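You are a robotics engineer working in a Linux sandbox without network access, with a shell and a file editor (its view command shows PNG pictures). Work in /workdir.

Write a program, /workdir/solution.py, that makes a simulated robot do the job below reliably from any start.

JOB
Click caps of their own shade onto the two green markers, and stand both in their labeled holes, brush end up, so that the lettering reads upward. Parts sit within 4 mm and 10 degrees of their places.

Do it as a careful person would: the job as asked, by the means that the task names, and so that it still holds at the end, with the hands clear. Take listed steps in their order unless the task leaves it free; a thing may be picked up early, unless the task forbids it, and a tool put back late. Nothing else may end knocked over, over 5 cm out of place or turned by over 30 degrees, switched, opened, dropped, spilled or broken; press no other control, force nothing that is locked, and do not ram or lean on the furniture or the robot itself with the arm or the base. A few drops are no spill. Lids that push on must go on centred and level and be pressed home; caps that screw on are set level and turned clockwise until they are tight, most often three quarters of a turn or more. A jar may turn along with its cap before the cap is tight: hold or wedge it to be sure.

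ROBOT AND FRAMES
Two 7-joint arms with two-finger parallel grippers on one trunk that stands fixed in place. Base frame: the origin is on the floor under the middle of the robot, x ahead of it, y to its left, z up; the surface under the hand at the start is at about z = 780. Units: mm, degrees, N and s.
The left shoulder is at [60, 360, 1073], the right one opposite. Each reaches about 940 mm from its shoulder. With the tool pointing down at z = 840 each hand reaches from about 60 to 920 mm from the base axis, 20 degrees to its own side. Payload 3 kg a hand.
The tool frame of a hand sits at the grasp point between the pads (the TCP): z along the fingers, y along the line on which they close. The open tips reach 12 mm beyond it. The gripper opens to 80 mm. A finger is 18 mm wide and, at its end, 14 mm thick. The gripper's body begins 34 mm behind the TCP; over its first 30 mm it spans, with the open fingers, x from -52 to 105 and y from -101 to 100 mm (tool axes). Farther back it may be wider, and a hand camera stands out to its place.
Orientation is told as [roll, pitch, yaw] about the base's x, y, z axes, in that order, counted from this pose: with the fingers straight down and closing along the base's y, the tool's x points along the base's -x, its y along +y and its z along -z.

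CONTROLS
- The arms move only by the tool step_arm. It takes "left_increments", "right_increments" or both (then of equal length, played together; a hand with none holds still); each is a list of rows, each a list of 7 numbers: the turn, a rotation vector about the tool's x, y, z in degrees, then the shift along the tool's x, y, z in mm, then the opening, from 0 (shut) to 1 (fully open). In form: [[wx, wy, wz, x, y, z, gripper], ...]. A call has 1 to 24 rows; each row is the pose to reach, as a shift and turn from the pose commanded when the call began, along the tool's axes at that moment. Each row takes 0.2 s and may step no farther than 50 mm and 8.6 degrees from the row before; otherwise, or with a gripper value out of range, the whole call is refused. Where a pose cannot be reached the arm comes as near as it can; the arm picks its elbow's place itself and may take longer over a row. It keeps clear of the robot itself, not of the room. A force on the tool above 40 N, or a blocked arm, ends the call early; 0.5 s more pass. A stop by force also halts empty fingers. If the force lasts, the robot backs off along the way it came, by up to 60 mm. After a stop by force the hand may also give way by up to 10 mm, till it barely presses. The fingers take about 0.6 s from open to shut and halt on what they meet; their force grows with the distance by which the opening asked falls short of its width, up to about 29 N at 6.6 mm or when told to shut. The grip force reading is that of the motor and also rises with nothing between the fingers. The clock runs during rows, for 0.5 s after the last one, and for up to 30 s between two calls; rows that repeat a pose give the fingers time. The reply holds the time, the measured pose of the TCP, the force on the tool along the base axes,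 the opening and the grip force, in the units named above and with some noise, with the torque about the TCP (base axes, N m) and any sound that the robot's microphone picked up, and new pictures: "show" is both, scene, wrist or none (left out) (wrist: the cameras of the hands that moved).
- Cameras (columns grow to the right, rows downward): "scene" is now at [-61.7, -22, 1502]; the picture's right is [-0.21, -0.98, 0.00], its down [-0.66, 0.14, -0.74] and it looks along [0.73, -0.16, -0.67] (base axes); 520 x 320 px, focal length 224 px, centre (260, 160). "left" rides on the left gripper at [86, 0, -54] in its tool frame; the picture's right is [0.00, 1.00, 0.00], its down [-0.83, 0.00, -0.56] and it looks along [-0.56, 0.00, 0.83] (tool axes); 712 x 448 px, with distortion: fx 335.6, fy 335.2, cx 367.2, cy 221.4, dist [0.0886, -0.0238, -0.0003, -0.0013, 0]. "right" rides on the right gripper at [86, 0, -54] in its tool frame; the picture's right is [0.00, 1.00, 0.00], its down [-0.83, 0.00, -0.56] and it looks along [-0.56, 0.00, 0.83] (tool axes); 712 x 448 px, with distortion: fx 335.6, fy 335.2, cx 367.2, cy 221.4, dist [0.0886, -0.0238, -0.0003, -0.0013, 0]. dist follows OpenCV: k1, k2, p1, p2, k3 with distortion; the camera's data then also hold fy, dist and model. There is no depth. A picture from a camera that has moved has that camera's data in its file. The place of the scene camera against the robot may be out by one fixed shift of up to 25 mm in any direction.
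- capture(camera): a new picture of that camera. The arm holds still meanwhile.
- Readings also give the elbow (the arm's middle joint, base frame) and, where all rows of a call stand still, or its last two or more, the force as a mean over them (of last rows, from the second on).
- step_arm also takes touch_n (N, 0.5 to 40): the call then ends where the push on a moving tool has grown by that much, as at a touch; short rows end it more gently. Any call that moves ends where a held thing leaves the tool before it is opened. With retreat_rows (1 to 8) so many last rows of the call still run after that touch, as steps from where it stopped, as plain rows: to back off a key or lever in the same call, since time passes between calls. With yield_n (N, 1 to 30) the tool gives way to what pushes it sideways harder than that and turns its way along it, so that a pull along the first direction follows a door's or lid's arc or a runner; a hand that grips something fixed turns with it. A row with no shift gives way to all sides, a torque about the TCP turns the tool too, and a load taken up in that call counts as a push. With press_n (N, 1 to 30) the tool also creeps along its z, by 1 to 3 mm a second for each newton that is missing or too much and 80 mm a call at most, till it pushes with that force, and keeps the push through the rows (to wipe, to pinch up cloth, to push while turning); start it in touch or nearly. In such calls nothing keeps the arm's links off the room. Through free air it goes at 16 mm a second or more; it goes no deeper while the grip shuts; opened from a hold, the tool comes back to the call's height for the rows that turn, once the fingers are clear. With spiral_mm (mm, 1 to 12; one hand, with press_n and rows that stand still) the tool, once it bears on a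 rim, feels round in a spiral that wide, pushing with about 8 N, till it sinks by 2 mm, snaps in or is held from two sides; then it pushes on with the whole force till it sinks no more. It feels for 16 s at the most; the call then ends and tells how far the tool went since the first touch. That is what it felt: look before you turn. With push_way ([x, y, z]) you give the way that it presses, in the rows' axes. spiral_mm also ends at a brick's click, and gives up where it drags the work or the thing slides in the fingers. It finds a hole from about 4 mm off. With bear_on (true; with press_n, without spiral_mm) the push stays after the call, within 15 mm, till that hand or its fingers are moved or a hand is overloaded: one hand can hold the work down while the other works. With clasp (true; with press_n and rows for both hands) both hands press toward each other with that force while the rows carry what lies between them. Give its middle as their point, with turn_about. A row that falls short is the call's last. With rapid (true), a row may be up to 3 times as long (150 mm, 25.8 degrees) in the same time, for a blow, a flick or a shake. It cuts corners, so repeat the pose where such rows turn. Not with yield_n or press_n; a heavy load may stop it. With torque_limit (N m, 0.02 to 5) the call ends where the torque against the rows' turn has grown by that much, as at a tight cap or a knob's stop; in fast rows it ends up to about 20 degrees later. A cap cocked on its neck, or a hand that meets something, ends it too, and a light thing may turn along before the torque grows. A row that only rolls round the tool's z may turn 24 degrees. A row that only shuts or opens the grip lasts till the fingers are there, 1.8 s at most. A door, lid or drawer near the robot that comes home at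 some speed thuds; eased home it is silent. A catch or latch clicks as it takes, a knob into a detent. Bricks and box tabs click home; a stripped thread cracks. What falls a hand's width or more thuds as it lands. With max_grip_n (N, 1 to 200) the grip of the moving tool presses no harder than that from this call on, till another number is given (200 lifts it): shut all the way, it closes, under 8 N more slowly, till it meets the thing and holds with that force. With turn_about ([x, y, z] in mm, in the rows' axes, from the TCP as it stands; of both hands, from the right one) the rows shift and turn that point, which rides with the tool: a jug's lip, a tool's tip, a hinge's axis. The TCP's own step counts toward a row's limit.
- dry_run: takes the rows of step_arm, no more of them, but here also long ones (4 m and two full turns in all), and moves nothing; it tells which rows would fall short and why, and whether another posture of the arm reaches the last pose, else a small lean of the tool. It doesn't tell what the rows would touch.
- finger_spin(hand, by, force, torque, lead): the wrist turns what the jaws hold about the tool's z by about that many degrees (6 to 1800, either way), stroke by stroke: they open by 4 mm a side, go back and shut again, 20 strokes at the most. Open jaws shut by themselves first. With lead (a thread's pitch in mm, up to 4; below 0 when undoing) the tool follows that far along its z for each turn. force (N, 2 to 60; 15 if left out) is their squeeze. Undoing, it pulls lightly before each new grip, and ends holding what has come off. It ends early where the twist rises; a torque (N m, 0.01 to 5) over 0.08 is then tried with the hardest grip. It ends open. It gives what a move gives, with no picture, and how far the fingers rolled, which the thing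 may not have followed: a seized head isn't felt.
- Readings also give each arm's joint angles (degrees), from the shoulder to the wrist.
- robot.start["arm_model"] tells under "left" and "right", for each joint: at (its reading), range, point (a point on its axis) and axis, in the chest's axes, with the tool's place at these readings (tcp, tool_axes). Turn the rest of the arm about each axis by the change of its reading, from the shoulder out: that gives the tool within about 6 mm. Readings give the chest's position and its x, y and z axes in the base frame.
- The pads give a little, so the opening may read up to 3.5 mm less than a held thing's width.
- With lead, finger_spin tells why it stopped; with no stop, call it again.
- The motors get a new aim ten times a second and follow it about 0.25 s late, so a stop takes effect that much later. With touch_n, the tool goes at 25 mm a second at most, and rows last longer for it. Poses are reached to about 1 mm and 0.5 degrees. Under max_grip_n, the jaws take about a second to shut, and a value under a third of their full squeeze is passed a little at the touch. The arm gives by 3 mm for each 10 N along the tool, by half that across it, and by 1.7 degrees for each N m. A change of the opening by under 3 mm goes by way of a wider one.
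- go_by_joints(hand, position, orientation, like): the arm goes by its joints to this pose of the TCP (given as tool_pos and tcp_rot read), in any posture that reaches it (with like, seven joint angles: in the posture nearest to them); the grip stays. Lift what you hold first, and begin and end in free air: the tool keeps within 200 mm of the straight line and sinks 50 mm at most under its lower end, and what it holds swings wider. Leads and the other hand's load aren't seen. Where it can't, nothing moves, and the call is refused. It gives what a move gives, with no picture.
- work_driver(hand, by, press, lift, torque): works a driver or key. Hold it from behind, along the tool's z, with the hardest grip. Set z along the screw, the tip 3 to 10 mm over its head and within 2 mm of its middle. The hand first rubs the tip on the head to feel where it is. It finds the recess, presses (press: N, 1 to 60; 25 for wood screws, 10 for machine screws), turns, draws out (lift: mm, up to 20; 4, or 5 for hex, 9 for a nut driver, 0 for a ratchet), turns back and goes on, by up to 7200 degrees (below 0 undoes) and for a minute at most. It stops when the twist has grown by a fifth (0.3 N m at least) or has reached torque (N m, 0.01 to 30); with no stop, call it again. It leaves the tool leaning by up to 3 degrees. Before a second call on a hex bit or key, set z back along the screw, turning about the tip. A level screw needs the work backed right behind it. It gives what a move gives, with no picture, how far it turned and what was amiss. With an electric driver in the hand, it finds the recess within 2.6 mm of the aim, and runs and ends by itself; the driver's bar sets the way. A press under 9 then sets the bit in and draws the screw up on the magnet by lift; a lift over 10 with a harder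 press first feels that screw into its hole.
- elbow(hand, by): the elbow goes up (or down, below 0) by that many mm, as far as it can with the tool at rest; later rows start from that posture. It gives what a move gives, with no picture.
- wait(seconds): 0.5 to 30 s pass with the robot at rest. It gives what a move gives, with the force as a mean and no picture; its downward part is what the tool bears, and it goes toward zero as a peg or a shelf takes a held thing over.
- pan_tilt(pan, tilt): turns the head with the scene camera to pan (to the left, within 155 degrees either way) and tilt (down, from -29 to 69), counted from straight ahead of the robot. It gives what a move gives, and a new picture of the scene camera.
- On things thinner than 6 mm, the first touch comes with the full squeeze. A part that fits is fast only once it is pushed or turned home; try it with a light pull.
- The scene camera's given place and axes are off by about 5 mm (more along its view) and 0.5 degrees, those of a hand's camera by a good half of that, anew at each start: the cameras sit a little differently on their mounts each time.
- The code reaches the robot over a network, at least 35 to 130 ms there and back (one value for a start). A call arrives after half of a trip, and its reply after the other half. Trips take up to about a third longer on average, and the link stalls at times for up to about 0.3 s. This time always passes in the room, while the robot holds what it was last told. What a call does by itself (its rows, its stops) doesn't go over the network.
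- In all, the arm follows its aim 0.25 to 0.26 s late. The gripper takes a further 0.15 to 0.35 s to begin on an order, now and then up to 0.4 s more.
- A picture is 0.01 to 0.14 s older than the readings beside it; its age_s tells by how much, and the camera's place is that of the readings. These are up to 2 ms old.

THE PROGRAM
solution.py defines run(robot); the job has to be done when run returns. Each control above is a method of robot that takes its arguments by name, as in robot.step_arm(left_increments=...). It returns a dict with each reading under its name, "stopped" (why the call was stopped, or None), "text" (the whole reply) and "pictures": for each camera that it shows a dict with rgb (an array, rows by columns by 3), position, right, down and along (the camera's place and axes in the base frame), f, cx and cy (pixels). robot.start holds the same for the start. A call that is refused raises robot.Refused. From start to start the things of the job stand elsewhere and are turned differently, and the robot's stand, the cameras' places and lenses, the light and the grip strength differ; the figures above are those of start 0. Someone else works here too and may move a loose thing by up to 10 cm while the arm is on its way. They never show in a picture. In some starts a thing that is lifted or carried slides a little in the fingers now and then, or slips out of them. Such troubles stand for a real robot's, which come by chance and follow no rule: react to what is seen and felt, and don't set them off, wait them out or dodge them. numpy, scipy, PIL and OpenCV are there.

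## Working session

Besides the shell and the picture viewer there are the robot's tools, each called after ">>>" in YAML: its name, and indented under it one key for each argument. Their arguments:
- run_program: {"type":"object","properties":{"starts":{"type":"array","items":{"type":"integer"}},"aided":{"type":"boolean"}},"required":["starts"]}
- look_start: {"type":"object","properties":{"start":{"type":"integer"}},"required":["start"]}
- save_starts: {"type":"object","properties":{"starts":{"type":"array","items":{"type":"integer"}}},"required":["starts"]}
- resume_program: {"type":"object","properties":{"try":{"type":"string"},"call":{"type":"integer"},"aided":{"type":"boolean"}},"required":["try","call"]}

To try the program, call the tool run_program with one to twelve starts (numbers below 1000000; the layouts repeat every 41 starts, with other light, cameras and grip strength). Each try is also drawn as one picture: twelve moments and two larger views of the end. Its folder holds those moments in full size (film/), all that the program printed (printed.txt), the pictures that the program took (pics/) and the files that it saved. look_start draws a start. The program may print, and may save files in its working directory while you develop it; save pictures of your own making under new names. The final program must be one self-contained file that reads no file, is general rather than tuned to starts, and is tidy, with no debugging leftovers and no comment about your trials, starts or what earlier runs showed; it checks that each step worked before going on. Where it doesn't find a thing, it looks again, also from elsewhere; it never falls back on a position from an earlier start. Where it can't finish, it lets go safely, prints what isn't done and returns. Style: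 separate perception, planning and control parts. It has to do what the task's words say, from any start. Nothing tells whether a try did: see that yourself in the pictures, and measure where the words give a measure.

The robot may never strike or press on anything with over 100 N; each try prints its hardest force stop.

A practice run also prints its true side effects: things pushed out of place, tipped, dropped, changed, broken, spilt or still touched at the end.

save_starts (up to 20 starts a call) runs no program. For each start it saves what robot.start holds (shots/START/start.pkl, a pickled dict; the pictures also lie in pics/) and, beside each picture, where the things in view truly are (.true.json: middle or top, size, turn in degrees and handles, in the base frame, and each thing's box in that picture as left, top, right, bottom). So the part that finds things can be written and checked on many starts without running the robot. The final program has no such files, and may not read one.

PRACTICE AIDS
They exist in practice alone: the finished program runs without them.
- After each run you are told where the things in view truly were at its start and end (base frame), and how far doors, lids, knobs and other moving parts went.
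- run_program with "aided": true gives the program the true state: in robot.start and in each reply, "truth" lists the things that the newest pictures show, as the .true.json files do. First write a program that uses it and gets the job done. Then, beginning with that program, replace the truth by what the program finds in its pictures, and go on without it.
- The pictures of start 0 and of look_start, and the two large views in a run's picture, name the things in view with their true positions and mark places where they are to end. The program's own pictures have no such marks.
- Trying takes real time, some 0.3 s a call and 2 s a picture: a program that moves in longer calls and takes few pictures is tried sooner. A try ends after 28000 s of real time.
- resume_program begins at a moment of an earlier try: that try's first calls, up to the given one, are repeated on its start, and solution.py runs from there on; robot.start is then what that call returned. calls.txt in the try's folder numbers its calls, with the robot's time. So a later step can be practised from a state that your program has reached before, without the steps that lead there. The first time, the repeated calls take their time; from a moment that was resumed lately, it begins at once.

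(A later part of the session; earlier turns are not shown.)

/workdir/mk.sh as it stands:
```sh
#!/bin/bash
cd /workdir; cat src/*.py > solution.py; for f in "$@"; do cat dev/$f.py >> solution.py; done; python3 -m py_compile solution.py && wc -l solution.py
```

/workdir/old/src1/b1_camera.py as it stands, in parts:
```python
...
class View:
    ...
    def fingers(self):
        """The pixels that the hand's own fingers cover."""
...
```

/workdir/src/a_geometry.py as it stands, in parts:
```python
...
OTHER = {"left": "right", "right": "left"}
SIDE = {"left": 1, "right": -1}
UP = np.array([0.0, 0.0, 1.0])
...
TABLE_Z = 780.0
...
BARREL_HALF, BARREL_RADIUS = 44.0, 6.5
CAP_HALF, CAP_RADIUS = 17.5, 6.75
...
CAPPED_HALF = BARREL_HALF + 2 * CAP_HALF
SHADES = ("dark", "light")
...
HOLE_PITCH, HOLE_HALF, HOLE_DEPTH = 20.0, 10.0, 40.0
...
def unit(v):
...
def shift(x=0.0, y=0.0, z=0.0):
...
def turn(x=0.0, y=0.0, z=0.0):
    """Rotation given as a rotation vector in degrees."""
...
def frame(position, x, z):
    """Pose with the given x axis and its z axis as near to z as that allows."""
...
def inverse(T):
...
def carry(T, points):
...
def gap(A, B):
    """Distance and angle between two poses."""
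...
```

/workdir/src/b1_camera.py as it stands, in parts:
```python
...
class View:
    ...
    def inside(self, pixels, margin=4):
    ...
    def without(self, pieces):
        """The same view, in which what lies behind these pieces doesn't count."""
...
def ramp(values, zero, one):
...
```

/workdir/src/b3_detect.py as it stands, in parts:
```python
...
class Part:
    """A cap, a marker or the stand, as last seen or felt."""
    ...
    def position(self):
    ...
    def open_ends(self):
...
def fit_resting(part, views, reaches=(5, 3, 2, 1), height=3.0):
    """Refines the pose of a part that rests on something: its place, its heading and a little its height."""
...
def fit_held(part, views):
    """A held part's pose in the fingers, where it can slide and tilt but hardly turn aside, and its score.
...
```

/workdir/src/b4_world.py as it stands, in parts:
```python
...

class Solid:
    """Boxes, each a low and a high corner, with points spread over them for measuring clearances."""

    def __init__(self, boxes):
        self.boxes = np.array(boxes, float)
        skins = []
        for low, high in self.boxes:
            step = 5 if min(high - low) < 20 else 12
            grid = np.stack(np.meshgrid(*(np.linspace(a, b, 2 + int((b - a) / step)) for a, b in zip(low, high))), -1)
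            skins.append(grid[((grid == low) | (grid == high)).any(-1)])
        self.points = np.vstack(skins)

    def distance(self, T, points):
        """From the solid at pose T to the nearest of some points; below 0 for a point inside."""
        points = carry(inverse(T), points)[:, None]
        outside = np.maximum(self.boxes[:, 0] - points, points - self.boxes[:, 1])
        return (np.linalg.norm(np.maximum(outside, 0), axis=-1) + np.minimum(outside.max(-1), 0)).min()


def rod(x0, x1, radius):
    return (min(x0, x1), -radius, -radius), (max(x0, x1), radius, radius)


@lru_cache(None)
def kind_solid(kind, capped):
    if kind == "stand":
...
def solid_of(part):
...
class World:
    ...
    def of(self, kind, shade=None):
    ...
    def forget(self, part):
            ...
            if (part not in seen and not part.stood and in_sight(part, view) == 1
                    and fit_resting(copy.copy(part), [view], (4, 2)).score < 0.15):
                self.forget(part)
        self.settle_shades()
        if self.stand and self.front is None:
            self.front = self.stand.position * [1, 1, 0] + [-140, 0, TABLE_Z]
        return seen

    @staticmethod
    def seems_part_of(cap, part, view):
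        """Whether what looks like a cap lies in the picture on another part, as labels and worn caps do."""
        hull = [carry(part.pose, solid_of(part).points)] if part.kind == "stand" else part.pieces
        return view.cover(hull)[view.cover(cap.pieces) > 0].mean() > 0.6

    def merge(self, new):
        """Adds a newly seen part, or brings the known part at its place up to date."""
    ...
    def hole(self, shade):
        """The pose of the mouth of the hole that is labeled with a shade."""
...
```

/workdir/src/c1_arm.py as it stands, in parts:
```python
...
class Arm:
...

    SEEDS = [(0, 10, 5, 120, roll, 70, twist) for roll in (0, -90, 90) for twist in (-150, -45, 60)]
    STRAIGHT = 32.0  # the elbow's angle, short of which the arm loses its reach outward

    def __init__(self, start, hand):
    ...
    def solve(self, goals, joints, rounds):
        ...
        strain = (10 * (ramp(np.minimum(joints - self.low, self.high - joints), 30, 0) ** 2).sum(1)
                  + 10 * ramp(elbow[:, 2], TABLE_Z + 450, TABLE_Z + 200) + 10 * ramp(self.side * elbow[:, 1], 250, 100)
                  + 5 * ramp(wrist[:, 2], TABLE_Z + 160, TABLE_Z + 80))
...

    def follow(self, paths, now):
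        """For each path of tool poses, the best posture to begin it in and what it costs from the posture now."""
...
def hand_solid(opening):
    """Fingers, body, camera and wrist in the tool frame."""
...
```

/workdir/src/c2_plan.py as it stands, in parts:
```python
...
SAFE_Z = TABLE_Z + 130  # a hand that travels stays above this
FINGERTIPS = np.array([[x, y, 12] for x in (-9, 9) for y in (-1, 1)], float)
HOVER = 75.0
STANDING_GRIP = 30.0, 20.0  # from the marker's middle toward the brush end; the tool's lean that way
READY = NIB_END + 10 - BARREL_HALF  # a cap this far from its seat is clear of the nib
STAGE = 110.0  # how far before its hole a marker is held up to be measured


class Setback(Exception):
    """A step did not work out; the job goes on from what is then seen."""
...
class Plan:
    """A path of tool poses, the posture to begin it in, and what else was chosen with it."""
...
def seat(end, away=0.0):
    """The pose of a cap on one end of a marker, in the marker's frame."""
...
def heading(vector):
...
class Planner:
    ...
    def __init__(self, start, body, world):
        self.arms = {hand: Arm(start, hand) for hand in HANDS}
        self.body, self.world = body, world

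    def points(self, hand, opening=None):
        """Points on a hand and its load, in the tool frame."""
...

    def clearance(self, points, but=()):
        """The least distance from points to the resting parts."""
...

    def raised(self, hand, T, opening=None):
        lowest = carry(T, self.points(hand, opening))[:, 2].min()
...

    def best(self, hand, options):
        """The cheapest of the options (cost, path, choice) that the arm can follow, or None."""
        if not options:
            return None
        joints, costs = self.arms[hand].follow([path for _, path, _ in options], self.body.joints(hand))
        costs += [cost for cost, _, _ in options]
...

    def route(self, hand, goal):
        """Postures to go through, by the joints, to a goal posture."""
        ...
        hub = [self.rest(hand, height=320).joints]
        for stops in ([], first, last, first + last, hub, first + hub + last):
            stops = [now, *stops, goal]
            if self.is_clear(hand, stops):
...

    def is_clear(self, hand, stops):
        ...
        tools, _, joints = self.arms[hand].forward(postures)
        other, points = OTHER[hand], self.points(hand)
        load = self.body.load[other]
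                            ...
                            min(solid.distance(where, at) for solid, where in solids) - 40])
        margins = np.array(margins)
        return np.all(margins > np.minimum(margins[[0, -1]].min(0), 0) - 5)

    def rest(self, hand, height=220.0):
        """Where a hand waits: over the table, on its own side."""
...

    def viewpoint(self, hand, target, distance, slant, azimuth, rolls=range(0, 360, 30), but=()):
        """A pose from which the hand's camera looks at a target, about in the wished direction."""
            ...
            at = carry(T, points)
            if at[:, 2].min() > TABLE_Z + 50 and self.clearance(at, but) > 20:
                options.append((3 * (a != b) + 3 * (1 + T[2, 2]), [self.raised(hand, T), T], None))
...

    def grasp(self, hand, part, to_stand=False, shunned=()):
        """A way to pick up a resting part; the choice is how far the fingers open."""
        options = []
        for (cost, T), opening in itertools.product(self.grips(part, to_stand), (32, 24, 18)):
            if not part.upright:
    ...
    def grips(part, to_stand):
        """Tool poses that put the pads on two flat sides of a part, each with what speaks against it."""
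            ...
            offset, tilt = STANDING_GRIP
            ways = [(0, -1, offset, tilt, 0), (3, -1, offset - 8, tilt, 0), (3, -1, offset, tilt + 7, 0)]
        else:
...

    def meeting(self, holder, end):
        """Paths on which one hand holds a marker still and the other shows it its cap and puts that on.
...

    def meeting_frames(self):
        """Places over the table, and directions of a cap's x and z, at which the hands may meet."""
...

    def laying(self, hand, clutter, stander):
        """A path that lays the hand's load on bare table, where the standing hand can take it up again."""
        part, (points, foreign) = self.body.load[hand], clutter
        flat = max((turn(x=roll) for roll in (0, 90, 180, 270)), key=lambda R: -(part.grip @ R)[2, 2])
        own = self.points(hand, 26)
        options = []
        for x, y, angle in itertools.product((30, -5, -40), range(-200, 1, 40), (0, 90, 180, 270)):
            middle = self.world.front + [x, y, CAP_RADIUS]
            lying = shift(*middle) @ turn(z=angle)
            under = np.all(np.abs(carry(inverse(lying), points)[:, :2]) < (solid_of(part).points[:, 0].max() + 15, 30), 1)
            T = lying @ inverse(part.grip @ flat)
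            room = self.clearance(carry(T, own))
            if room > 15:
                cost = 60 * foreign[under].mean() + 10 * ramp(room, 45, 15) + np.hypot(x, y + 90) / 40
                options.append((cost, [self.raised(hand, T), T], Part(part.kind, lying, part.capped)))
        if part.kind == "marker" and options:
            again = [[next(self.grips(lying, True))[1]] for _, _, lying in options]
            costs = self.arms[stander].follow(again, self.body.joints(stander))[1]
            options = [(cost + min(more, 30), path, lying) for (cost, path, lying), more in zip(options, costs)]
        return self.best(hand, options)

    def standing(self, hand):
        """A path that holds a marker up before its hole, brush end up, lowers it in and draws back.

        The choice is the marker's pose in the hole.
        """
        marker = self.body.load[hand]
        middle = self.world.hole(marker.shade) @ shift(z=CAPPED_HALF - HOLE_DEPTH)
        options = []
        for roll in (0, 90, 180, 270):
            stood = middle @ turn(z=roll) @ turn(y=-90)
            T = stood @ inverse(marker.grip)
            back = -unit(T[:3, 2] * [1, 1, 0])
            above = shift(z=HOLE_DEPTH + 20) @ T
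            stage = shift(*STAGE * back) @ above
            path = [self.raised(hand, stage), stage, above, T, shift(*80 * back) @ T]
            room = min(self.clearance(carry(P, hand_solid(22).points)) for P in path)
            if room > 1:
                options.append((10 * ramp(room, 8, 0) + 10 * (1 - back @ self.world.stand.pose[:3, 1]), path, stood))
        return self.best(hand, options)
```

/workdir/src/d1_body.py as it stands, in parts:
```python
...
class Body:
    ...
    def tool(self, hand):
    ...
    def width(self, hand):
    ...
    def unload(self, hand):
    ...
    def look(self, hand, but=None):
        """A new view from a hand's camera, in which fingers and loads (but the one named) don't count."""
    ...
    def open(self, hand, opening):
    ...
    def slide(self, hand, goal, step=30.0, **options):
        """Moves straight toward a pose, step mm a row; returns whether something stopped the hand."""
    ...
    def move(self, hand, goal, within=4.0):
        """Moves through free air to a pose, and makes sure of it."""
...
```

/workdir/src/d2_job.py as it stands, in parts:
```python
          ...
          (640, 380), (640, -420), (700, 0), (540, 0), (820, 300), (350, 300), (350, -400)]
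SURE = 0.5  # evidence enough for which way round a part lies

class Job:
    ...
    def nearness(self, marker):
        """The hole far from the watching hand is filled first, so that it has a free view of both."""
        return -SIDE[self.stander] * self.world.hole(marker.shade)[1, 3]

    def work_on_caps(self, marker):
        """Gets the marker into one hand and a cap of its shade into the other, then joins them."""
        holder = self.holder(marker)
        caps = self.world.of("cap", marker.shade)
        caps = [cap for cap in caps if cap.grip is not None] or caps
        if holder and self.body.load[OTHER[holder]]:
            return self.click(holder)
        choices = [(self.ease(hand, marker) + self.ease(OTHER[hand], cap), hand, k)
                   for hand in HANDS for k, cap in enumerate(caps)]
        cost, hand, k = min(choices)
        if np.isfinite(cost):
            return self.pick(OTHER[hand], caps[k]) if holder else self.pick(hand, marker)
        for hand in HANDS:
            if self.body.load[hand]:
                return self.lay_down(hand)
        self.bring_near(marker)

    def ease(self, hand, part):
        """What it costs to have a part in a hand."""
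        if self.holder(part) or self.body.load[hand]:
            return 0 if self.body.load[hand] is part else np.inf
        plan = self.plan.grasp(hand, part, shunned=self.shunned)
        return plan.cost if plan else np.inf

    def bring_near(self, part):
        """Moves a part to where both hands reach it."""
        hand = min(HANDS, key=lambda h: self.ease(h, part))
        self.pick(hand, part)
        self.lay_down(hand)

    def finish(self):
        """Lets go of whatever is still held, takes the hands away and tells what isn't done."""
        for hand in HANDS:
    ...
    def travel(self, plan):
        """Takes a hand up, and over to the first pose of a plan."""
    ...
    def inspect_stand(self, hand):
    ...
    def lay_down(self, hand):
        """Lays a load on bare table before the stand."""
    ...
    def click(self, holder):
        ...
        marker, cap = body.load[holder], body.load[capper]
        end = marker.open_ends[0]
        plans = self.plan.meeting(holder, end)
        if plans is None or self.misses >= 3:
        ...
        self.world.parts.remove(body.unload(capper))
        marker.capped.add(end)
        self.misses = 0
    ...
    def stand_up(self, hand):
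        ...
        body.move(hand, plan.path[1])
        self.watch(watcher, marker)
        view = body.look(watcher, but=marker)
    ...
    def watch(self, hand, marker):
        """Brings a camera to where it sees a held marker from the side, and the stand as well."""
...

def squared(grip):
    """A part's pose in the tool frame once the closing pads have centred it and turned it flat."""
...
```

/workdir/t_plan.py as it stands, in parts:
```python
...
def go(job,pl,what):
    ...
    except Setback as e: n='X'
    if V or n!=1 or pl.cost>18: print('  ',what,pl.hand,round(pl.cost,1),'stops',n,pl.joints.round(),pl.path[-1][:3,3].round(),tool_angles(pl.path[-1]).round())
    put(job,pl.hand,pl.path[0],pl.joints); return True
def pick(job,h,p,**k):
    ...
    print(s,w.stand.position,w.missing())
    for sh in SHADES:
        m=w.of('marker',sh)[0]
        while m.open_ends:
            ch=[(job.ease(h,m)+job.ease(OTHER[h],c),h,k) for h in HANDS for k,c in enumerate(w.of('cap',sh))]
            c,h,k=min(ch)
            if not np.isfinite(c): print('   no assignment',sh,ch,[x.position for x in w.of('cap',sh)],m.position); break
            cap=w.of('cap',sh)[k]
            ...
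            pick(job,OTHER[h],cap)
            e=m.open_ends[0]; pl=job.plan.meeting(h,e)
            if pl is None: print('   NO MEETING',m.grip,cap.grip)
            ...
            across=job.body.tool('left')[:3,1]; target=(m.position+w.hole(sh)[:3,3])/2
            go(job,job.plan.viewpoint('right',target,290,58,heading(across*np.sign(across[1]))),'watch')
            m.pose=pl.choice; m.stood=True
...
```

```bash
cd /workdir; python3 - <<'E'
def sub(f,a,b):
    s=open(f).read(); assert s.count(a)==1,(f,a,s.count(a)); open(f,'w').write(s.replace(a,b))
def cut(f,a,b,new):
    s=open(f).read(); i=s.index(a); j=s.index(b,i) if b else len(s); open(f,'w').write(s[:i]+new+s[j:])
open('dev/ed.py','w').write('''def sub(f,a,b):
    f='src/'+[x for x in __import__('os').listdir('src') if x.startswith(f)][0]
    s=open(f).read(); assert s.count(a)==1,(f,a,s.count(a)); open(f,'w').write(s.replace(a,b))
def cut(f,a,b,new):
    f='src/'+[x for x in __import__('os').listdir('src') if x.startswith(f)][0]
    s=open(f).read(); assert s.count(a)==1,(f,a,s.count(a)); i=s.index(a); j=s.index(b,i) if b else len(s); open(f,'w').write(s[:i]+new+s[j:])
''')
exec(open('dev/ed.py').read())
cut('b4','''        points = carry(inverse(T), points)[:, None]''','''def rod''','''        points = carry(inverse(T), points)
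        rough = np.maximum(self.boxes[:, 0].min(0) - points, points - self.boxes[:, 1].max(0)).max(1)
        if rough.min() > FAR:
            return FAR
        points = points[rough <= FAR, None]
        outside = np.maximum(self.boxes[:, 0] - points, points - self.boxes[:, 1])
        distances = np.linalg.norm(np.maximum(outside, 0), axis=-1) + np.minimum(outside.max(-1), 0)
        return min(distances.min(), FAR)


''')
sub('b4','''"""From the solid at pose T to the nearest of some points; below 0 for a point inside."""''','''"""From the solid at pose T to the nearest of some points, FAR at most; below 0 for a point inside."""''')
sub('b4','class Solid:','FAR = 50.0\n\n\nclass Solid:')
sub('b4','step = 5 if min(high - low) < 20 else 12','step = 5 if min(high - low) < 19 else 12 if min(high - low) < 100 else 20')
sub('c1','10 * ramp(elbow[:, 2], TABLE_Z + 450, TABLE_Z + 200)','10 * ramp(elbow[:, 2], TABLE_Z + 330, TABLE_Z + 200)')
sub('c1','''SEEDS = [(0, 10, 5, 120, roll, 70, twist) for roll in (0, -90, 90) for twist in (-150, -45, 60)]''','''SEEDS = [(0, 10, 10, 120, roll, 70, twist) for roll in (0, 90) for twist in (-150, -45, 60)]''')
sub('c2','STANDING_GRIP = 30.0, 20.0','STANDING_GRIP = 32.0, 30.0')
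sub('c2','''STAGE = 110.0  # how far before its hole a marker is held up to be measured
''','''ABOVE_HOLE = HOLE_DEPTH + 25  # a marker this far above its place is clear of the stand
''')
cut('c2','    def clearance(self','    def raised','''    def clearance(self, points, but=None):
        """The least distance from points to the resting parts."""
        return min([FAR] + [solid_of(part).distance(part.pose, points) for part in self.world.resting if part is not but])

    def elbow_room(self, hand, points):
        """The least distance from points of one hand to the other hand and its load."""
        other = OTHER[hand]
        load = self.body.load[other]
        room = hand_solid(round(self.body.width(other))).distance(self.body.tool(other), points)
        return min(room, solid_of(load).distance(load.pose, points)) if load else room

''')
cut('c2','''        if not options:
            return None
        joints, costs = self.arms[hand].follow([path for''','    def route','''        options, plans = sorted(options, key=lambda option: option[0]), []
        while options and not any(plan.cost < options[0][0] + 3 for plan in plans):
            batch, options = options[:16], options[16:]
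            joints, strains = self.arms[hand].follow([path for _, path, _ in batch], self.body.joints(hand))
            plans += [Plan(hand, path, first, cost + strain, choice)
                      for (cost, path, choice), first, strain in zip(batch, joints, strains) if np.isfinite(strain)]
        return min(plans, key=lambda plan: plan.cost, default=None)

''')
cut('c2','''        other, points = OTHER[hand], self.points(hand)''','''        margins = np.array(margins)''','''        points, margins = self.points(hand), []
        for T, wrist in zip(tools, joints[:, 4]):
            at = carry(T, points)
            margins.append([at[:, 2].min() - SAFE_Z + 15, wrist[2] - SAFE_Z - 50, self.clearance(at) - 30,
                            self.elbow_room(hand, at) - 40])
''')
sub('c2','rolls=range(0, 360, 30), but=()):','rolls=range(0, 360, 30)):')
sub('c2','self.clearance(at, but) > 20:','self.clearance(at) > 20 and self.elbow_room(hand, at) > 40:')
cut('c2','''        for (cost, T), opening in itertools.product(self.grips''','''    @staticmethod''','''        for cost, T in self.grips(part, to_stand):
            for opening in (32, 24, 18):
                if not part.upright:
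                    tips = carry(T, FINGERTIPS * [1, opening / 2 + 14, 1])
                    T = shift(z=part.position[2] - BARREL_RADIUS + 1 - tips[:, 2].min()) @ T
                at = carry(T, hand_solid(opening).points)
                room = self.clearance(at, part)
                failures = sum(gap(T, bad)[0] < 8 and opening >= wide for bad, wide in shunned)
                if room > -1 and at[:, 2].min() > TABLE_Z - 3:
                    above = shift(z=HOVER) @ T
                    options.append((cost + (32 - opening) / 5 + 20 * ramp(room, 8, 0) ** 2 + 15 * failures,
                                    [self.raised(hand, above, opening), above, T], opening))
                if room > 8 and not failures:
                    break
        return self.best(hand, options)

''')
cut('c2','''            ways = [(0, -1, offset, tilt, 0)''','''    def meeting(''','''            ways = [(0, -1, offset, tilt, 0), (3, -1, offset - 8, tilt, 0), (3, -1, offset, tilt - 7, 0)]
        else:
            # A cap's mouth is best kept toward the camera; a marker's only open end, away from it and near the fingers.
            better, middle, spread = (1, 0, 4) if part.kind == "cap" else (sum(part.capped), -18 * sum(part.capped), 6)
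            ways = [(4 * (way == -better) + 2 * (aside != 0) + abs(tilt) / 6 + abs(lean), way, middle + aside, tilt, lean)
                    for way in (1, -1) for aside in (0, -spread, spread) for tilt in (0, -12, 12, 22, 32)
                    for lean in ((0, -9, 9) if aside == 0 else (0,))]
        for cost, way, offset, tilt, lean in ways:
            yield cost, frame(part.position + offset * axis, way * axis, -UP) @ turn(x=lean) @ turn(y=tilt) @ shift(z=-6)

''')
cut('c2','    def meeting(','    def meeting_frames','''    def meeting(self, holder):
        """Paths on which one hand holds a marker still and the other shows it its cap and puts that on.

        The choices are the marker's end and the cap's pose on the marker.
        """
        capper = OTHER[holder]
        marker, cap = self.body.load[holder], self.body.load[capper]
        solid, points = hand_solid(14), hand_solid(26).points
        marker_points = carry(marker.grip, solid_of(marker).points)
        options = []
        for end, roll in itertools.product(marker.open_ends, (0, 90, 180, 270)):
            seated = seat(end) @ turn(x=roll)
            home, ready = (marker.grip @ seated @ shift(-away) @ inverse(cap.grip) for away in (0, READY))
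            shows = [ready @ shift(y=y, z=-25) for y in (-45, 45)]
            path = [shows[0] @ shift(z=-50), *shows, ready, home, home @ shift(z=-60)]
            room = min(solid.distance(np.eye(4), carry(T, points)) for T in path)
            if room < 8 or min(solid.distance(T, marker_points) for T in shows) < 8:
                continue
            for place in self.meeting_places():
                T = place @ inverse(marker.grip @ seated)
                tools = {holder: T, capper: T @ home}
                if all(SIDE[hand] * tool[1, 2] < 0.3 and tool[2, 2] < 0.4 for hand, tool in tools.items()):
                    lift = max(self.raised(hand, tool)[2, 3] - tool[2, 3] for hand, tool in tools.items())
                    looks_up = (T @ home @ self.body.mount[capper])[2, 2]
                    cost = 10 * ramp(room, 25, 8) + 8 * ramp(looks_up, -0.5, 0.3) + lift / 30
                    options.append((cost, [shift(z=lift) @ T @ step for step in [np.eye(4), *path]], end, seated))
        if not options:
            return None
        costs, paths, ends, seats = zip(*options)
        held, holding = self.arms[holder].follow([path[:1] for path in paths], self.body.joints(holder))
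        moved, moving = self.arms[capper].follow([path[1:] for path in paths], self.body.joints(capper))
        costs = holding + moving + costs
        k = costs.argmin()
        if np.isfinite(costs[k]):
            return (Plan(holder, paths[k][:1], held[k], costs[k], ends[k]),
                    Plan(capper, paths[k][1:], moved[k], costs[k], seats[k]))

''')
cut('c2','    def meeting_frames','    def laying','''    def meeting_places(self):
        """Poses of a cap, over the table between the arms, at which the hands may meet."""
        middle = shift(max(self.world.front[0] + 30, 450), 0, TABLE_Z + 180)
        return [middle @ turn(y=pitch) @ turn(x=roll) for pitch in range(0, 360, 45) for roll in range(0, 360, 30)]

''')
cut('c2','''        if part.kind == "marker" and options:''',None,'''        if part.kind == "marker" and options:
            options = sorted(options, key=lambda option: option[0])[:32]
            again = [[next(self.grips(lying, True))[1]] for _, _, lying in options]
            costs = self.arms[stander].follow(again, self.body.joints(stander))[1]
            options = [(cost + min(more, 30), path, lying) for (cost, path, lying), more in zip(options, costs)]
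        return self.best(hand, options)

    def standing(self, hand):
        """A path that brings a marker over its hole, brush end up, lowers it in and draws back.

        The choice is the marker's pose in the hole.
        """
        marker = self.body.load[hand]
        middle = self.world.hole(marker.shade) @ shift(z=CAPPED_HALF - HOLE_DEPTH)
        options = []
        for roll in (0, 90, 180, 270):
            stood = middle @ turn(z=roll) @ turn(y=-90)
            T = stood @ inverse(marker.grip)
            above = shift(z=ABOVE_HOLE) @ T
            path = [self.raised(hand, above), above, T, T @ shift(z=-55)]
            room = min(self.clearance(carry(P, hand_solid(24).points)) for P in path)
            if room > 1:
                options.append((10 * ramp(room, 10, 0), path, stood))
        return self.best(hand, options)

    def watching(self, hand):
        """A pose from which a hand's camera sees the other hand's marker from the side, and the stand below it."""
        holding = self.body.tool(OTHER[hand])
        across = holding[:3, 1] * np.sign(holding[:3, 1] @ (holding[:3, 3] - self.arms[hand].points[0]))
        azimuth = heading(across - 0.6 * unit(holding[:3, 2] * [1, 1, 0]))
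        target = self.body.load[OTHER[hand]].position - 50 * UP
        return self.viewpoint(hand, target, 260, 56, azimuth)
''')
sub('d2','''        """The hole far from the watching hand is filled first, so that it has a free view of both."""
        return -SIDE''','''        """The hole far from the standing hand is filled first, so that it needn't reach past a marker."""
        return SIDE''')
sub('d2','''        end = marker.open_ends[0]
        plans = self.plan.meeting(holder, end)''','''        plans = self.plan.meeting(holder)''')
sub('d2','marker.capped.add(end)','marker.capped.add(still.choice)')
cut('d2','''        self.watch(watcher, marker)''','def squared','''        watching = self.plan.watching(watcher)
        if watching is None:
            raise Setback("no place to watch from")
        self.travel(watching)
        body.move(watcher, watching.path[1], within=8)
        view = body.look(watcher, but=marker)
        view = view.without([piece for part in self.world.parts if part.stood for piece in part.pieces])
        self.check_stand(view.without(marker.pieces), hand)
        view.camera = inverse(body.tool(hand)) @ view.camera
        grip, score = fit_held(marker, [view])
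        if score > 0.25:
            marker.grip = grip
        T = plan.choice @ inverse(marker.grip)
        body.move(hand, shift(z=ABOVE_HOLE - 10) @ T, within=0.6)
        if not body.slide(hand, shift(z=8) @ T, 2.0, touch_n=3):
            body.slide(hand, shift(z=-8) @ T, 0.8, touch_n=3)
        if not body.state["stopped"] or body.tool(hand)[2, 3] > T[2, 3] + 10:
            body.move(hand, shift(z=ABOVE_HOLE) @ T)
            self.inspect_stand(watcher)
            raise Setback("the marker did not go down its hole")
        body.slide(hand, shift(z=0.8) @ body.tool(hand))
        body.unload(hand)
        marker.stood = True
        body.open(hand, 24)
        body.move(hand, body.tool(hand) @ shift(z=-55))
        if fit_resting(copy.copy(marker), [body.look(watcher)]).score < 0.2:
            self.world.forget(marker)
            raise Setback("the marker does not stand in its hole")
        self.rest(watcher)
        self.rest(hand)

    def check_stand(self, view, hand):
        """Makes sure that the stand is still where it was measured."""
        stand = self.world.stand
        seen = fit_resting(copy.copy(stand), [view], (4, 2, 1, 0.8), height=0.3)
        if seen.score < 0.3 or gap(seen.pose, stand.pose)[0] > 4:
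            stand.sharpness = 0.0
            self.inspect_stand(OTHER[hand])
            raise Setback("the stand has moved")


''')
s=open('t_plan.py').read()
s=s.replace("e=m.open_ends[0]; pl=job.plan.meeting(h,e)","pl=job.plan.meeting(h); e=pl[0].choice if pl else m.open_ends[0]")
s=s.replace("    for sh in SHADES:\n        m=w.of('marker',sh)[0]\n        if m.open_ends","    for sh in SHADES[::-1]:\n        m=w.of('marker',sh)[0]\n        if m.open_ends")
s=s.replace("job.plan.viewpoint('right',target,290,58,heading(across*np.sign(across[1])))","job.plan.watching('right')").replace("if V or n!=1 or pl.cost>18","if V or n not in(1,2) or pl.cost>15")
open('t_plan.py','w').write(s)
E
export OMP_NUM_THREADS=1; python3 t_plan.py 1 2 v | tail -22; (python3 t_plan.py 0 20 > v/p0.txt &  python3 t_plan.py 20 40 > v/p1.txt; wait); cat v/p0.txt v/p1.txt | grep -v '^   t' | cut -c1-150 | head -120
```

```text
   rest right 1.2 stops 1 [-23. -18.  15. 149.   6.  49. -13.] [ 470. -420. 1000.] [0. 0. 0.]
   grasp cap left 2.2 stops 1 [  -7.   33.   38.  103.  -25.   52. -174.] [640.  70. 794.] [  0.   0. 144.]
   rest left 2.5 stops 1 [-41. -20.  32. 149.  14.  50. -19.] [ 470.  420. 1000.] [0. 0. 0.]
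   still right 4.5 stops 1 [ -9.   5.  32. 144. 109.  76.  29.] [ 450.   -6. 1024.] [90. 90.  0.]
   moving left 4.5 stops 1 [-17.  24.  27. 137.  94.  77.  20.] [450.  66. 962.] [-90.  90.   0.]
   rest left 1.7 stops 1 [-24. -18.  16. 149.   7.  49. -13.] [ 470.  420. 1000.] [0. 0. 0.]
   rest right 1.8 stops 1 [-41. -20.  32. 149.  14.  50. -19.] [ 470. -420. 1000.] [0. 0. 0.]
   grasp cap left 2.6 stops 1 [ -14.   45.   39.   84.  -31.   62. -182.] [749. 174. 794.] [  0.   0. 147.]
   rest left 2.8 stops 1 [-41. -20.  32. 149.  14.  50. -19.] [ 470.  420. 1000.] [0. 0. 0.]
   still right 5.4 stops 1 [   1.    4.   22.  144.  109.   77. -151.] [ 450.   -6. 1024.] [ 90. -90.   0.]
   moving left 5.4 stops 1 [-17.  24.  27. 137.  94.  77.  20.] [450.  66. 962.] [-90.  90.   0.]
   rest left 1.7 stops 1 [-24. -18.  16. 149.   7.  49. -13.] [ 470.  420. 1000.] [0. 0. 0.]
   lay right 13.1 stops 4 [  -5.   45.   71.  113.  -51.   60. -181.] [380. 142. 793.] [  0.   0. -90.]
   rest right 3.0 stops 1 [-41. -20.  32. 149.  14.  50. -19.] [ 470. -420. 1000.] [0. 0. 0.]
   grasp marker left 5.0 stops 1 [-16. -22.  41. 162.  69.  45.  58.] [380. 177. 796.] [ 0. 30. 90.]
   stand left 2.1 stops 1 [ -13.    3.    7.  130.   64.   73. -131.] [560. 299. 928.] [  0. -60. -90.]
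   watch right 2.4 stops 1 [ 36.  14.  16. 124.  -2.   9.  44.] [ 470.  162. 1014.] [ 27. -22.   2.]
   rest right 1.7 stops 1 [ -8. -17.  -1. 149.  -0.  49.  -8.] [ 470. -420. 1000.] [0. 0. 0.]
   grasp marker left 1.7 stops 2 [ 23.  10.  18. 129. -28.  66. -32.] [450. 107. 796.] [  0.  30. -90.]
   stand left 1.7 stops 3 [ -15.    4.    5.  129.   61.   77. -132.] [560. 339. 928.] [  0. -60. -90.]
   watch right 3.2 stops 1 [ 19.  24.  42. 120.  52.  -8.  15.] [472. 180. 999.] [ 46.  -6. -19.]
   t 11.8
0 [710. 112. 826.] []
   moving right 5.4 stops X [  35.   20.   26.  135. -121.   83.  -27.] [530.   0. 962.] [-180.   90.    0.]
   rest right 1.8 stops X [-15.   7.   9. 121.  -1.  52.  -5.] [ 620. -420. 1000.] [0. 0. 0.]
1 [560. 262. 826.] []
   lay right 13.1 stops 4 [  -5.   45.   71.  113.  -51.   60. -181.] [380. 142. 793.] [  0.   0. -90.]
   stand left 1.7 stops 3 [ -15.    4.    5.  129.   61.   77. -132.] [560. 339. 928.] [  0. -60. -90.]
2 [660. 112. 826.] []
   moving right 4.7 stops X [  28.   20.   39.  140. -118.   90.  -27.] [480.  -0. 962.] [-180.   90.    0.]
   rest right 1.9 stops X [ -6.  -1.  -1. 131.  -0.  50.  -7.] [ 570. -420. 1000.] [0. 0. 0.]
   grasp cap left 34.9 stops 1 [  10.   68.   40.   55.  -41.   36. -195.] [ 808. -104.  801.] [-11.  32. 117.]
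3 [560. 212. 826.] []
   lay right 18.5 stops 3 [   9.   50.   64.   99.  -50.   64. -181.] [380. 212. 793.] [  0.   0. -90.]
   stand left 1.8 stops 3 [ -12.    3.    8.  131.   65.   72. -131.] [560. 289. 928.] [  0. -60. -90.]
4 [510. 162. 826.] []
   moving right 5.2 stops X [  46.   15.   34.  145. -103.   94.  -24.] [380.   0. 962.] [-180.   90.    0.]
   rest right 3.6 stops X [ 31. -35. -41. 156. -27.  55.  12.] [ 420. -420. 1000.] [0. 0. 0.]
   stand left 1.9 stops 3 [   1.   -5.    2.  140.   70.   67. -131.] [510. 239. 928.] [  0. -60. -90.]
5 [560. 112. 826.] []
   moving right 5.2 stops X [  46.   15.   34.  145. -103.   94.  -24.] [380.   0. 962.] [-180.   90.    0.]
   rest right 2.1 stops X [ 25. -21. -33. 149. -15.  50.   3.] [ 470. -420. 1000.] [0. 0. 0.]
   grasp marker left 16.2 stops 2 [  6.  21.  30. 115.   8.  71.  33.] [450.  32. 796.] [ 0. 30.  0.]
   stand left 1.9 stops 3 [ -11.    4.   20.  131.   72.   63. -128.] [560. 189. 928.] [  0. -60. -90.]
6 [510. 212. 826.] []
   lay right 20.1 stops 2 [ 28.  31.  41. 107. -25.  51. -99.] [330. 212. 793.] [  0.   0. 180.]
   stand left 1.8 stops 3 [  -3.   -4.   -2.  140.   65.   72. -133.] [510. 289. 928.] [  0. -60. -90.]
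7 [560. 212. 826.] []
   lay right 18.5 stops 2 [ 27.  34.  39. 101. -26.  54. -14.] [380. 212. 793.] [ 0.  0. 90.]
   stand left 1.8 stops 3 [ -12.    3.    8.  131.   65.   72. -131.] [560. 289. 928.] [  0. -60. -90.]
8 [610. 212. 826.] []
   grasp marker left 15.9 stops 2 [  8.  19.  16. 115.   7.  74.  21.] [500. 132. 796.] [ 0. 30.  0.]
   stand left 1.7 stops 3 [ -16.   11.   12.  121.   63.   72. -128.] [610. 289. 928.] [  0. -60. -90.]
9 [510. 262. 826.] []
   moving right 5.1 stops X [  46.   15.   34.  145. -103.   94.  -24.] [380.   0. 962.] [-180.   90.    0.]
   rest right 3.6 stops X [ 31. -35. -41. 156. -27.  55.  12.] [ 420. -420. 1000.] [0. 0. 0.]
   stand left 1.7 stops 3 [  -6.   -3.   -5.  138.   60.   77. -134.] [510. 339. 928.] [  0. -60. -90.]
10 [660. 262. 826.] []
   no assignment dark [(np.float64(inf), 'left', 0), (np.float64(inf), 'right', 0)] [array([674., 163., 797.])] [787.2 179.9 786. ]
   grasp cap left 27.3 stops 1 [   2.   55.   18.   57.  -16.   70. -168.] [823. 200. 794.] [  0.   0. 174.]
11 [560. 162. 826.] []
   moving right 5.1 stops X [  46.   15.   34.  145. -103.   94.  -24.] [380.   0. 962.] [-180.   90.    0.]
   rest right 2.1 stops X [ 25. -21. -33. 149. -15.  50.   3.] [ 470. -420. 1000.] [0. 0. 0.]
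   stand left 2.0 stops 3 [  -9.    3.   11.  131.   68.   68. -129.] [560. 239. 928.] [  0. -60. -90.]
12 [610. 262. 826.] []
   lay right 20.4 stops 2 [  21.   57.   57.   79.  -49.   70. -188.] [430. 262. 793.] [  0.   0. -90.]
   stand left 1.7 stops 3 [ -19.   12.   10.  119.   60.   76. -130.] [610. 339. 928.] [  0. -60. -90.]
13 [560. 112. 826.] []
   moving right 5.1 stops X [  46.   15.   34.  145. -103.   94.  -24.] [380.   0. 962.] [-180.   90.    0.]
   rest right 2.1 stops X [ 25. -21. -33. 149. -15.  50.   3.] [ 470. -420. 1000.] [0. 0. 0.]
   grasp marker left 16.2 stops 2 [  6.  21.  30. 115.   7.  71.  33.] [450.  32. 796.] [ 0. 30.  0.]
   stand left 2.0 stops 3 [ -11.    4.   20.  131.   72.   63. -127.] [560. 189. 928.] [  0. -60. -90.]
14 [610. 312. 826.] []
   moving right 5.2 stops X [  46.   15.   27.  143. -109.   89.  -25.] [431.   0. 962.] [-180.   90.    0.]
   rest right 1.8 stops X [ 15. -10. -22. 140.  -5.  49.  -4.] [ 520. -420. 1000.] [0. 0. 0.]
   lay right 23.2 stops 2 [ 44.  54.  29.  63. -25.  68. -19.] [430. 312. 793.] [ 0.  0. 90.]
   stand left 1.8 stops 3 [ -22.   14.    7.  116.   56.   80. -131.] [610. 389. 928.] [  0. -60. -90.]
15 [610. 212. 826.] []
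   grasp marker left 15.9 stops 2 [  8.  18.  16. 115.   7.  74.  21.] [500. 132. 796.] [ 0. 30.  0.]
   stand left 1.7 stops 3 [ -16.   11.   12.  121.   63.   72. -128.] [610. 289. 928.] [  0. -60. -90.]
16 [610. 162. 826.] []
   moving right 5.2 stops X [  46.   15.   27.  143. -109.   89.  -25.] [430.   0. 962.] [-180.   90.    0.]
   rest right 1.8 stops X [ 15. -10. -22. 140.  -5.  49.  -4.] [ 520. -420. 1000.] [0. 0. 0.]
   stand left 2.0 stops 3 [ -13.   11.   16.  121.   66.   67. -126.] [610. 239. 927.] [  0. -60. -90.]
17 [660. 212. 826.] []
   moving right 5.0 stops X [  28.   20.   39.  140. -118.   90.  -27.] [480.   0. 962.] [-180.   90.    0.]
   rest right 1.9 stops X [ -6.  -1.  -1. 131.  -0.  50.  -7.] [ 570. -420. 1000.] [0. 0. 0.]
   stand left 2.0 stops 3 [ -26.   20.   25.  111.   57.   69. -123.] [660. 289. 928.] [  0. -60. -90.]
18 [510. 162. 826.] []
   moving right 5.6 stops X [  46.   15.   34.  145. -103.   94.  -24.] [380.   0. 962.] [-180.   90.    0.]
   rest right 3.6 stops X [ 31. -35. -41. 156. -27.  55.  12.] [ 420. -420. 1000.] [0. 0. 0.]
   stand left 1.9 stops 3 [   1.   -5.    2.  140.   70.   67. -131.] [510. 239. 928.] [  0. -60. -90.]
19 [660. 112. 826.] []
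   moving right 4.7 stops X [  28.   20.   39.  140. -118.   90.  -27.] [480.  -0. 962.] [-180.   90.    0.]
   rest right 1.9 stops X [ -6.  -1.  -1. 131.  -0.  50.  -7.] [ 570. -420. 1000.] [0. 0. 0.]
20 [610. 212. 826.] []
   grasp marker left 16.0 stops 2 [ -7.  21.  32. 116.   2.  74.  25.] [500. 132. 796.] [ 0. 30.  0.]
   stand left 1.7 stops 3 [ -33.   12.   31.  121.   60.   69. -127.] [610. 289. 928.] [  0. -60. -90.]
21 [660. 212. 826.] []
   moving right 5.0 stops X [  28.   20.   39.  140. -118.   90.  -27.] [480.   0. 962.] [180.  90.   0.]
   rest right 1.9 stops X [ -6.  -1.  -1. 131.  -0.  50.  -7.] [ 570. -420. 1000.] [0. 0. 0.]
   stand left 2.0 stops 3 [ -25.   20.   24.  111.   58.   69. -123.] [660. 289. 928.] [  0. -60. -90.]
22 [660. 312. 826.] []
   lay right 27.0 stops 2 [ 56.  59.   4.  48.  -4.  73. -31.] [480. 312. 793.] [ 0.  0. 90.]
   stand left 1.7 stops 3 [ -28.   22.   16.  106.   53.   79. -126.] [660. 389. 927.] [  0. -60. -90.]
23 [610. 312. 826.] []
   moving right 5.2 stops X [  46.   15.   27.  143. -109.   89.  -25.] [430.   0. 962.] [-180.   90.    0.]
   rest right 1.8 stops X [ 15. -10. -22. 140.  -5.  49.  -4.] [ 520. -420. 1000.] [0. 0. 0.]
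   lay right 23.2 stops 2 [ 44.  54.  29.  63. -25.  68. -19.] [430. 312. 793.] [ 0.  0. 90.]
   stand left 1.8 stops 3 [ -22.   14.    7.  117.   56.   80. -131.] [610. 389. 928.] [  0. -60. -90.]
24 [610. 212. 826.] []
   moving right 5.2 stops X [  46.   15.   27.  143. -109.   89.  -25.] [430.   0. 962.] [-180.   90.    0.]
   rest right 1.8 stops X [ 15. -10. -22. 140.  -5.  49.  -4.] [ 520. -420. 1000.] [0. 0. 0.]
   stand left 2.1 stops 3 [ -16.   11.   12.  121.   63.   72. -128.] [610. 289. 927.] [  0. -60. -90.]
25 [710. 312. 826.] []
   no assignment dark [(np.float64(inf), 'left', 0), (np.float64(inf), 'right', 0)] [array([705., 208., 797.])] [819. 196. 786.]
   grasp cap left 34.1 stops 1 [  7.  60.   6.  49.   1.  61. -33.] [872. 195. 795.] [  0. -12. -42.]
26 [510. 162. 826.] []
   moving right 5.2 stops X [  46.   15.   34.  145. -103.   94.  -24.] [380.   0. 962.] [-180.   90.    0.]
   rest right 3.6 stops X [ 31. -35. -41. 156. -27.  55.  12.] [ 420. -420. 1000.] [0. 0. 0.]
   stand left 1.9 stops 3 [   1.   -5.    2.  140.   70.   67. -131.] [510. 239. 928.] [  0. -60. -90.]
27 [560. 312. 826.] []
   moving right 5.1 stops X [  46.   15.   34.  145. -103.   94.  -24.] [380.   0. 962.] [-180.   90.    0.]
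   rest right 2.1 stops X [ 25. -21. -33. 149. -15.  50.   3.] [ 470. -420. 1000.] [0. 0. 0.]
   lay right 14.1 stops 3 [  -3.   46.   70.  111.  -51.   61. -181.] [380. 152. 793.] [  0.   0. -90.]
   stand left 1.8 stops 3 [ -19.    6.    3.  126.   57.   81. -134.] [560. 389. 928.] [  0. -60. -90.]
28 [560. 212. 826.] []
   lay right 18.5 stops 3 [   9.   50.   64.   99.  -50.   64. -181.] [380. 212. 793.] [  0.   0. -90.]
   stand left 1.8 stops 3 [ -12.    3.    8.  131.   65.   72. -131.] [560. 289. 928.] [  0. -60. -90.]
29 [510. 112. 826.] []
   moving right 5.3 stops X [  46.   15.   34.  145. -103.   94.  -24.] [380.   0. 962.] [-180.   90.    0.]
   rest right 3.6 stops X [ 31. -35. -41. 156. -27.  55.  12.] [ 420. -420. 1000.] [0. 0. 0.]
   grasp marker left 16.4 stops 2 [  3.  15.  36. 124.  11.  67.  33.] [400.  32. 796.] [ 0. 30.  0.]
   stand left 2.0 stops 3 [   2.   -4.    8.  140.   75.   63. -129.] [510. 189. 928.] [  0. -60. -90.]
30 [610. 262. 826.] []
   lay right 20.2 stops 2 [  21.   57.   57.   79.  -49.   70. -188.] [430. 262. 793.] [  0.   0. -90.]
   stand left 1.7 stops 3 [ -19.   12.    9.  119.   60.   76. -130.] [610. 339. 928.] [  0. -60. -90.]
31 [660. 112. 826.] []
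   moving right 4.7 stops X [  28.   20.   39.  140. -118.   90.  -27.] [480.  -0. 962.] [-180.   90.    0.]
   rest right 1.9 stops X [ -6.  -1.  -1. 131.  -0.  50.  -7.] [ 570. -420. 1000.] [0. 0. 0.]
32 [560. 212. 826.] []
   lay right 18.5 stops 3 [   9.   50.   64.   99.  -50.   64. -181.] [380. 212. 793.] [  0.   0. -90.]
```

```bash
cd /workdir; python3 - <<'E'
exec(open('dev/ed.py').read())
sub('c2','path = [shows[0] @ shift(z=-50), *shows','path = [shows[0] @ shift(z=-70), *shows')
sub('c2','''                    cost = 10 * ramp(room, 25, 8) + 8 * ramp(looks_up, -0.5, 0.3) + lift / 30
''','''                    points_ahead = max(tool[0, 2] for tool in tools.values())
                    cost = (10 * ramp(room, 25, 8) + 8 * ramp(looks_up, -0.5, 0.3) + 10 * ramp(points_ahead, 0.5, 1)
                            + lift / 40)
''')
sub('c2','''        for stops in ([], first, last, first + last, hub, first + hub + last):
''','''        detours = [first + [np.clip(ends.mean(0) + aside, arm.low + 10, arm.high - 10)] + last
                   for aside in self.random.normal(0, 20, (30, 7))]
        for stops in ([], first, last, first + last, hub, first + hub + last, *detours):
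''')
sub('c2','''        self.body, self.world = body, world
''','''        self.body, self.world = body, world
        self.random = np.random.default_rng(0)
''')
cut('c2','    def laying','        if part.kind == "marker" and options','''    def laying(self, hand, clutter, stander):
        """A path that sets the hand's load on bare table, where the standing hand can take it up again.

        The choice is the load as it then rests.
        """
        part, (points, foreign) = self.body.load[hand], clutter
        rests = [(turn(x=roll), CAP_RADIUS) for roll in (0, 90, 180, 270)] + [(turn(y=90), CAP_HALF)] * (part.kind == "cap")
        rest, height = min(rests, key=lambda r: (part.grip @ inverse(r[0]))[2, 2])
        own, length = self.points(hand, 26), solid_of(part).points[:, 0].max()
        options = []
        for x, y, angle in itertools.product((35, 0, -35), range(-260, 1, 35), (0, 90, 180, 270)):
            spot = shift(*(self.world.front + [x, y, height])) @ turn(z=angle)
            under = np.all(np.abs(carry(inverse(spot), points)[:, :2]) < (length + 15, 30), 1)
            T = spot @ rest @ inverse(part.grip)
            room = self.clearance(carry(spot @ rest, solid_of(part).points))
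            if room > 25 and self.clearance(carry(T, own)) > 10:
                cost = 60 * foreign[under].mean() + 10 * ramp(room, FAR, 25) + np.hypot(x, y + 110) / 50
                options.append((cost, [self.raised(hand, T), T], Part(part.kind, spot @ rest, part.capped)))
''')
sub('c2','''            again = [[next(self.grips(lying, True))[1]] for _, _, lying in options]
            costs = self.arms[stander].follow(again, self.body.joints(stander))[1]
''','''            again = [next(self.grips(lying, True))[1] for _, _, lying in options]
            costs = self.arms[stander].follow([[T] for T in again], self.body.joints(stander))[1]
            costs += [20 * ramp(self.clearance(carry(T, hand_solid(32).points)), 8, 0) for T in again]
''')
cut('d2','    def work_on_caps','    def bring_near','''    def work_on_caps(self, marker):
        """Gets the marker into one hand and a cap of its shade into the other, then joins them."""
        holder = self.holder(marker)
        if holder and self.body.load[OTHER[holder]]:
            return self.click(holder)
        caps = self.world.of("cap", marker.shade)
        caps = [cap for cap in caps if cap.grip is not None] or caps
        handy = not holder and np.linalg.norm(marker.position - self.world.front - [0, -130, 0]) < 150
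        direct = {hand: self.ease(hand, marker) for hand in HANDS}
        detour = np.inf if handy else HANDOVER
        cost, hand, k = min((min(direct[hand], detour) + self.ease(OTHER[hand], cap), hand, k)
                            for hand in HANDS for k, cap in enumerate(caps))
        if not np.isfinite(cost):
            raise Setback(f"a {marker.shade} green cap or its marker is out of reach")
        if direct[hand] > detour:
            return self.bring_near(marker)
        return self.pick(OTHER[hand], caps[k]) if holder else self.pick(hand, marker)

    def ease(self, hand, part):
        """What it costs to have a part in a hand."""
        if self.holder(part):
            return 0 if self.holder(part) == hand else np.inf
        plan = self.plan.grasp(hand, part, shunned=self.shunned)
        return plan.cost if plan else np.inf

''')
cut('d2','    def bring_near','    def finish','''    def bring_near(self, part):
        """Moves a part to where both hands reach it."""
        hand = min(HANDS, key=lambda h: self.ease(h, part))
        if self.body.load[hand] is None:
            self.pick(hand, part)
        self.lay_down(hand)

''')
sub('d2','SURE = 0.5','HANDOVER = 18.0  # what it costs to pass a marker from hand to hand by way of the table\nSURE = 0.5')
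s=open('t_plan.py').read()
s=s.replace("            if not np.isfinite(c): print(","            if job.holder(m): c,h,k=min(x for x in ch if x[1]==job.holder(m))\n            if not np.isfinite(c): print(")
open('t_plan.py','w').write(s)
E
export OMP_NUM_THREADS=1; (python3 t_plan.py 0 20 > v/p0.txt &  python3 t_plan.py 20 40 > v/p1.txt; wait); cat v/p0.txt v/p1.txt | grep -v '^   t' | grep -v 'stand left [12]\..* stops 3'| grep -B1 '^   '| grep -v '^--' | cut -c1-150 | head -70; grep '^   t' v/p0.txt | head -3
```

```text
2 [660. 112. 826.] []
   grasp cap left 34.9 stops 1 [  10.   68.   40.   55.  -41.   36. -195.] [ 808. -104.  801.] [-11.  32. 117.]
6 [510. 212. 826.] []
   lay right 5.9 stops 4 [ -15.   34.   75.  128.  -44.   52. -181.] [335.  92. 793.] [  0.   0. -90.]
10 [660. 262. 826.] []
   no assignment dark [(np.float64(inf), 'left', 0), (np.float64(inf), 'right', 0)] [array([674., 163., 797.])] [787.2 179.9 786. ]
   grasp cap left 27.3 stops 1 [   2.   55.   18.   57.  -16.   70. -168.] [823. 200. 794.] [  0.   0. 174.]
25 [710. 312. 826.] []
   no assignment dark [(np.float64(inf), 'left', 0), (np.float64(inf), 'right', 0)] [array([705., 208., 797.])] [819. 196. 786.]
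   grasp cap left 34.1 stops 1 [  7.  60.   6.  49.   1.  61. -33.] [872. 195. 795.] [  0. -12. -42.]
   t 15.5
   t 14.5
   t 13.9
```

```bash
cd /workdir; ./mk.sh hook
```

```text
1634 solution.py
```

>>> run_program:
  starts: [1]
  aided: true

```text
start 1: the program ran to its end; ended at 327 s after 154 calls; force stops 0; side effects: none; picture: runs/011_start1/film.png
truly, at the start (base frame, mm): light green marker middle [586.0, -204.0, 790.0], turned 166.0 degrees; dark green marker middle [663.0, 141.0, 786.0], turned -123.0 degrees; light green brush tip cap middle [640.0, 70.0, 787.0], turned 54.0 degrees; light green fine tip cap middle [749.0, 174.0, 787.0], turned 57.0 degrees; dark green brush tip cap middle [536.0, 152.0, 797.0], turned -87.0 degrees; wooden marker stand middle [560.0, 262.0, 803.0], turned -90.0 degrees; spray button middle [580.0, 525.0, 892.0], slid to -0.0 (shut 0.0, open 6.0); stamp scrubber middle [575.0, 390.0, 786.0], turned -88.0 degrees; grid paper pad middle [592.0, -114.0, 782.0], turned -83.0 degrees; square punch lever middle [804.0, -350.0, 833.0], turned to -0.0 degrees (shut 0.0, open 20.0); turtle card strip middle [582.0, -82.0, 784.0]; white card panel middle [598.0, -345.0, 780.0]; dark green fine tip cap middle [598.0, 182.0, 787.0], turned 57.0 degrees; stamp cleaner spray middle [580.0, 525.0, 830.0], turned -90.0 degrees; turtle stamp case lid middle [839.0, -129.0, 794.0], turned to -0.0 degrees (shut 0.0, open 178.0); square punch middle [805.0, -350.0, 803.0], turned -90.0 degrees
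truly, at the end (base frame, mm): light green marker middle [586.0, -204.0, 790.0], turned 166.0 degrees; dark green marker middle [663.0, 141.0, 786.0], turned -123.0 degrees; light green brush tip cap middle [640.0, 70.0, 787.0], turned 54.0 degrees; stamp cleaner spray middle [580.0, 525.0, 830.0], turned -90.0 degrees; stamp scrubber middle [575.0, 390.0, 786.0], turned -88.0 degrees; green card strip middle [590.0, -460.0, 780.0]; white card panel middle [598.0, -345.0, 780.0]; wooden marker stand middle [560.0, 262.0, 803.0], turned -90.0 degrees; star stamp middle [695.0, 455.0, 789.0], turned -70.0 degrees; flower stamp middle [700.0, 375.0, 789.0], turned -100.0 degrees; dotted embossing plate middle [575.0, -625.0, 783.0], turned -88.0 degrees; thanks stamp middle [695.0, 285.0, 789.0], turned -82.0 degrees; gift box lid middle [575.0, 690.0, 816.0], turned -84.0 degrees; dark green fine tip cap middle [598.0, 182.0, 787.0], turned 57.0 degrees; gift box middle [575.0, 690.0, 800.0], turned -84.0 degrees; square punch ram middle [778.0, -350.0, 814.0], slid to -0.0 (shut 0.0, open 8.0)
truly, parts that move: spray button slides from 0 (shut) to 6 (open) mm: -0 at the start, -0 to -0 on the way, -0 at the end; square punch lever turns from 0 (shut) to 20 (open) degrees: -0 at the start, -0 to -0 on the way, -0 at the end; turtle stamp case lid turns from 0 (shut) to 178 (open) degrees: -0 at the start, -0 to -0 on the way, -0 at the end; square punch ram slides from 0 (shut) to 8 (open) mm: -0 at the start, -0 to -0 on the way, -0 at the end
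Setback: from near, the marker looks different
Setback: the left hand can't reach the marker
Setback: the left hand can't reach the marker
Setback: the left hand can't reach the marker
Setback: the left hand can't reach the marker
Setback: the left hand can't reach the marker
Setback: the left hand can't reach the marker
Setback: the left hand can't reach the marker
Setback: the left hand can't reach the marker
Setback: the left hand can't reach the marker
Setback: the left hand can't reach the marker
Setback: the left hand can't reach the marker
Setback: the left hand can't reach the marker
Setback: the left hand can't reach the marker
Setback: the left hand can't reach the marker
Setback: the left hand can't reach the marker
Setback: the left hand can't reach the marker
Setback: the left hand can't reach the marker
Setback: the left hand can't reach the marker
Setback: the left hand can't reach the marker
Setback: the left hand can't reach the marker
Setback: the left hand can't reach the marker
Setback: the left hand can't reach the marker
Setback: the left hand can't reach the marker
Setback: the left hand can't reach the marker
Not done: the dark green marker does not stand capped in its hole.
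Not done: the light green marker does not stand capped in its hole.
```

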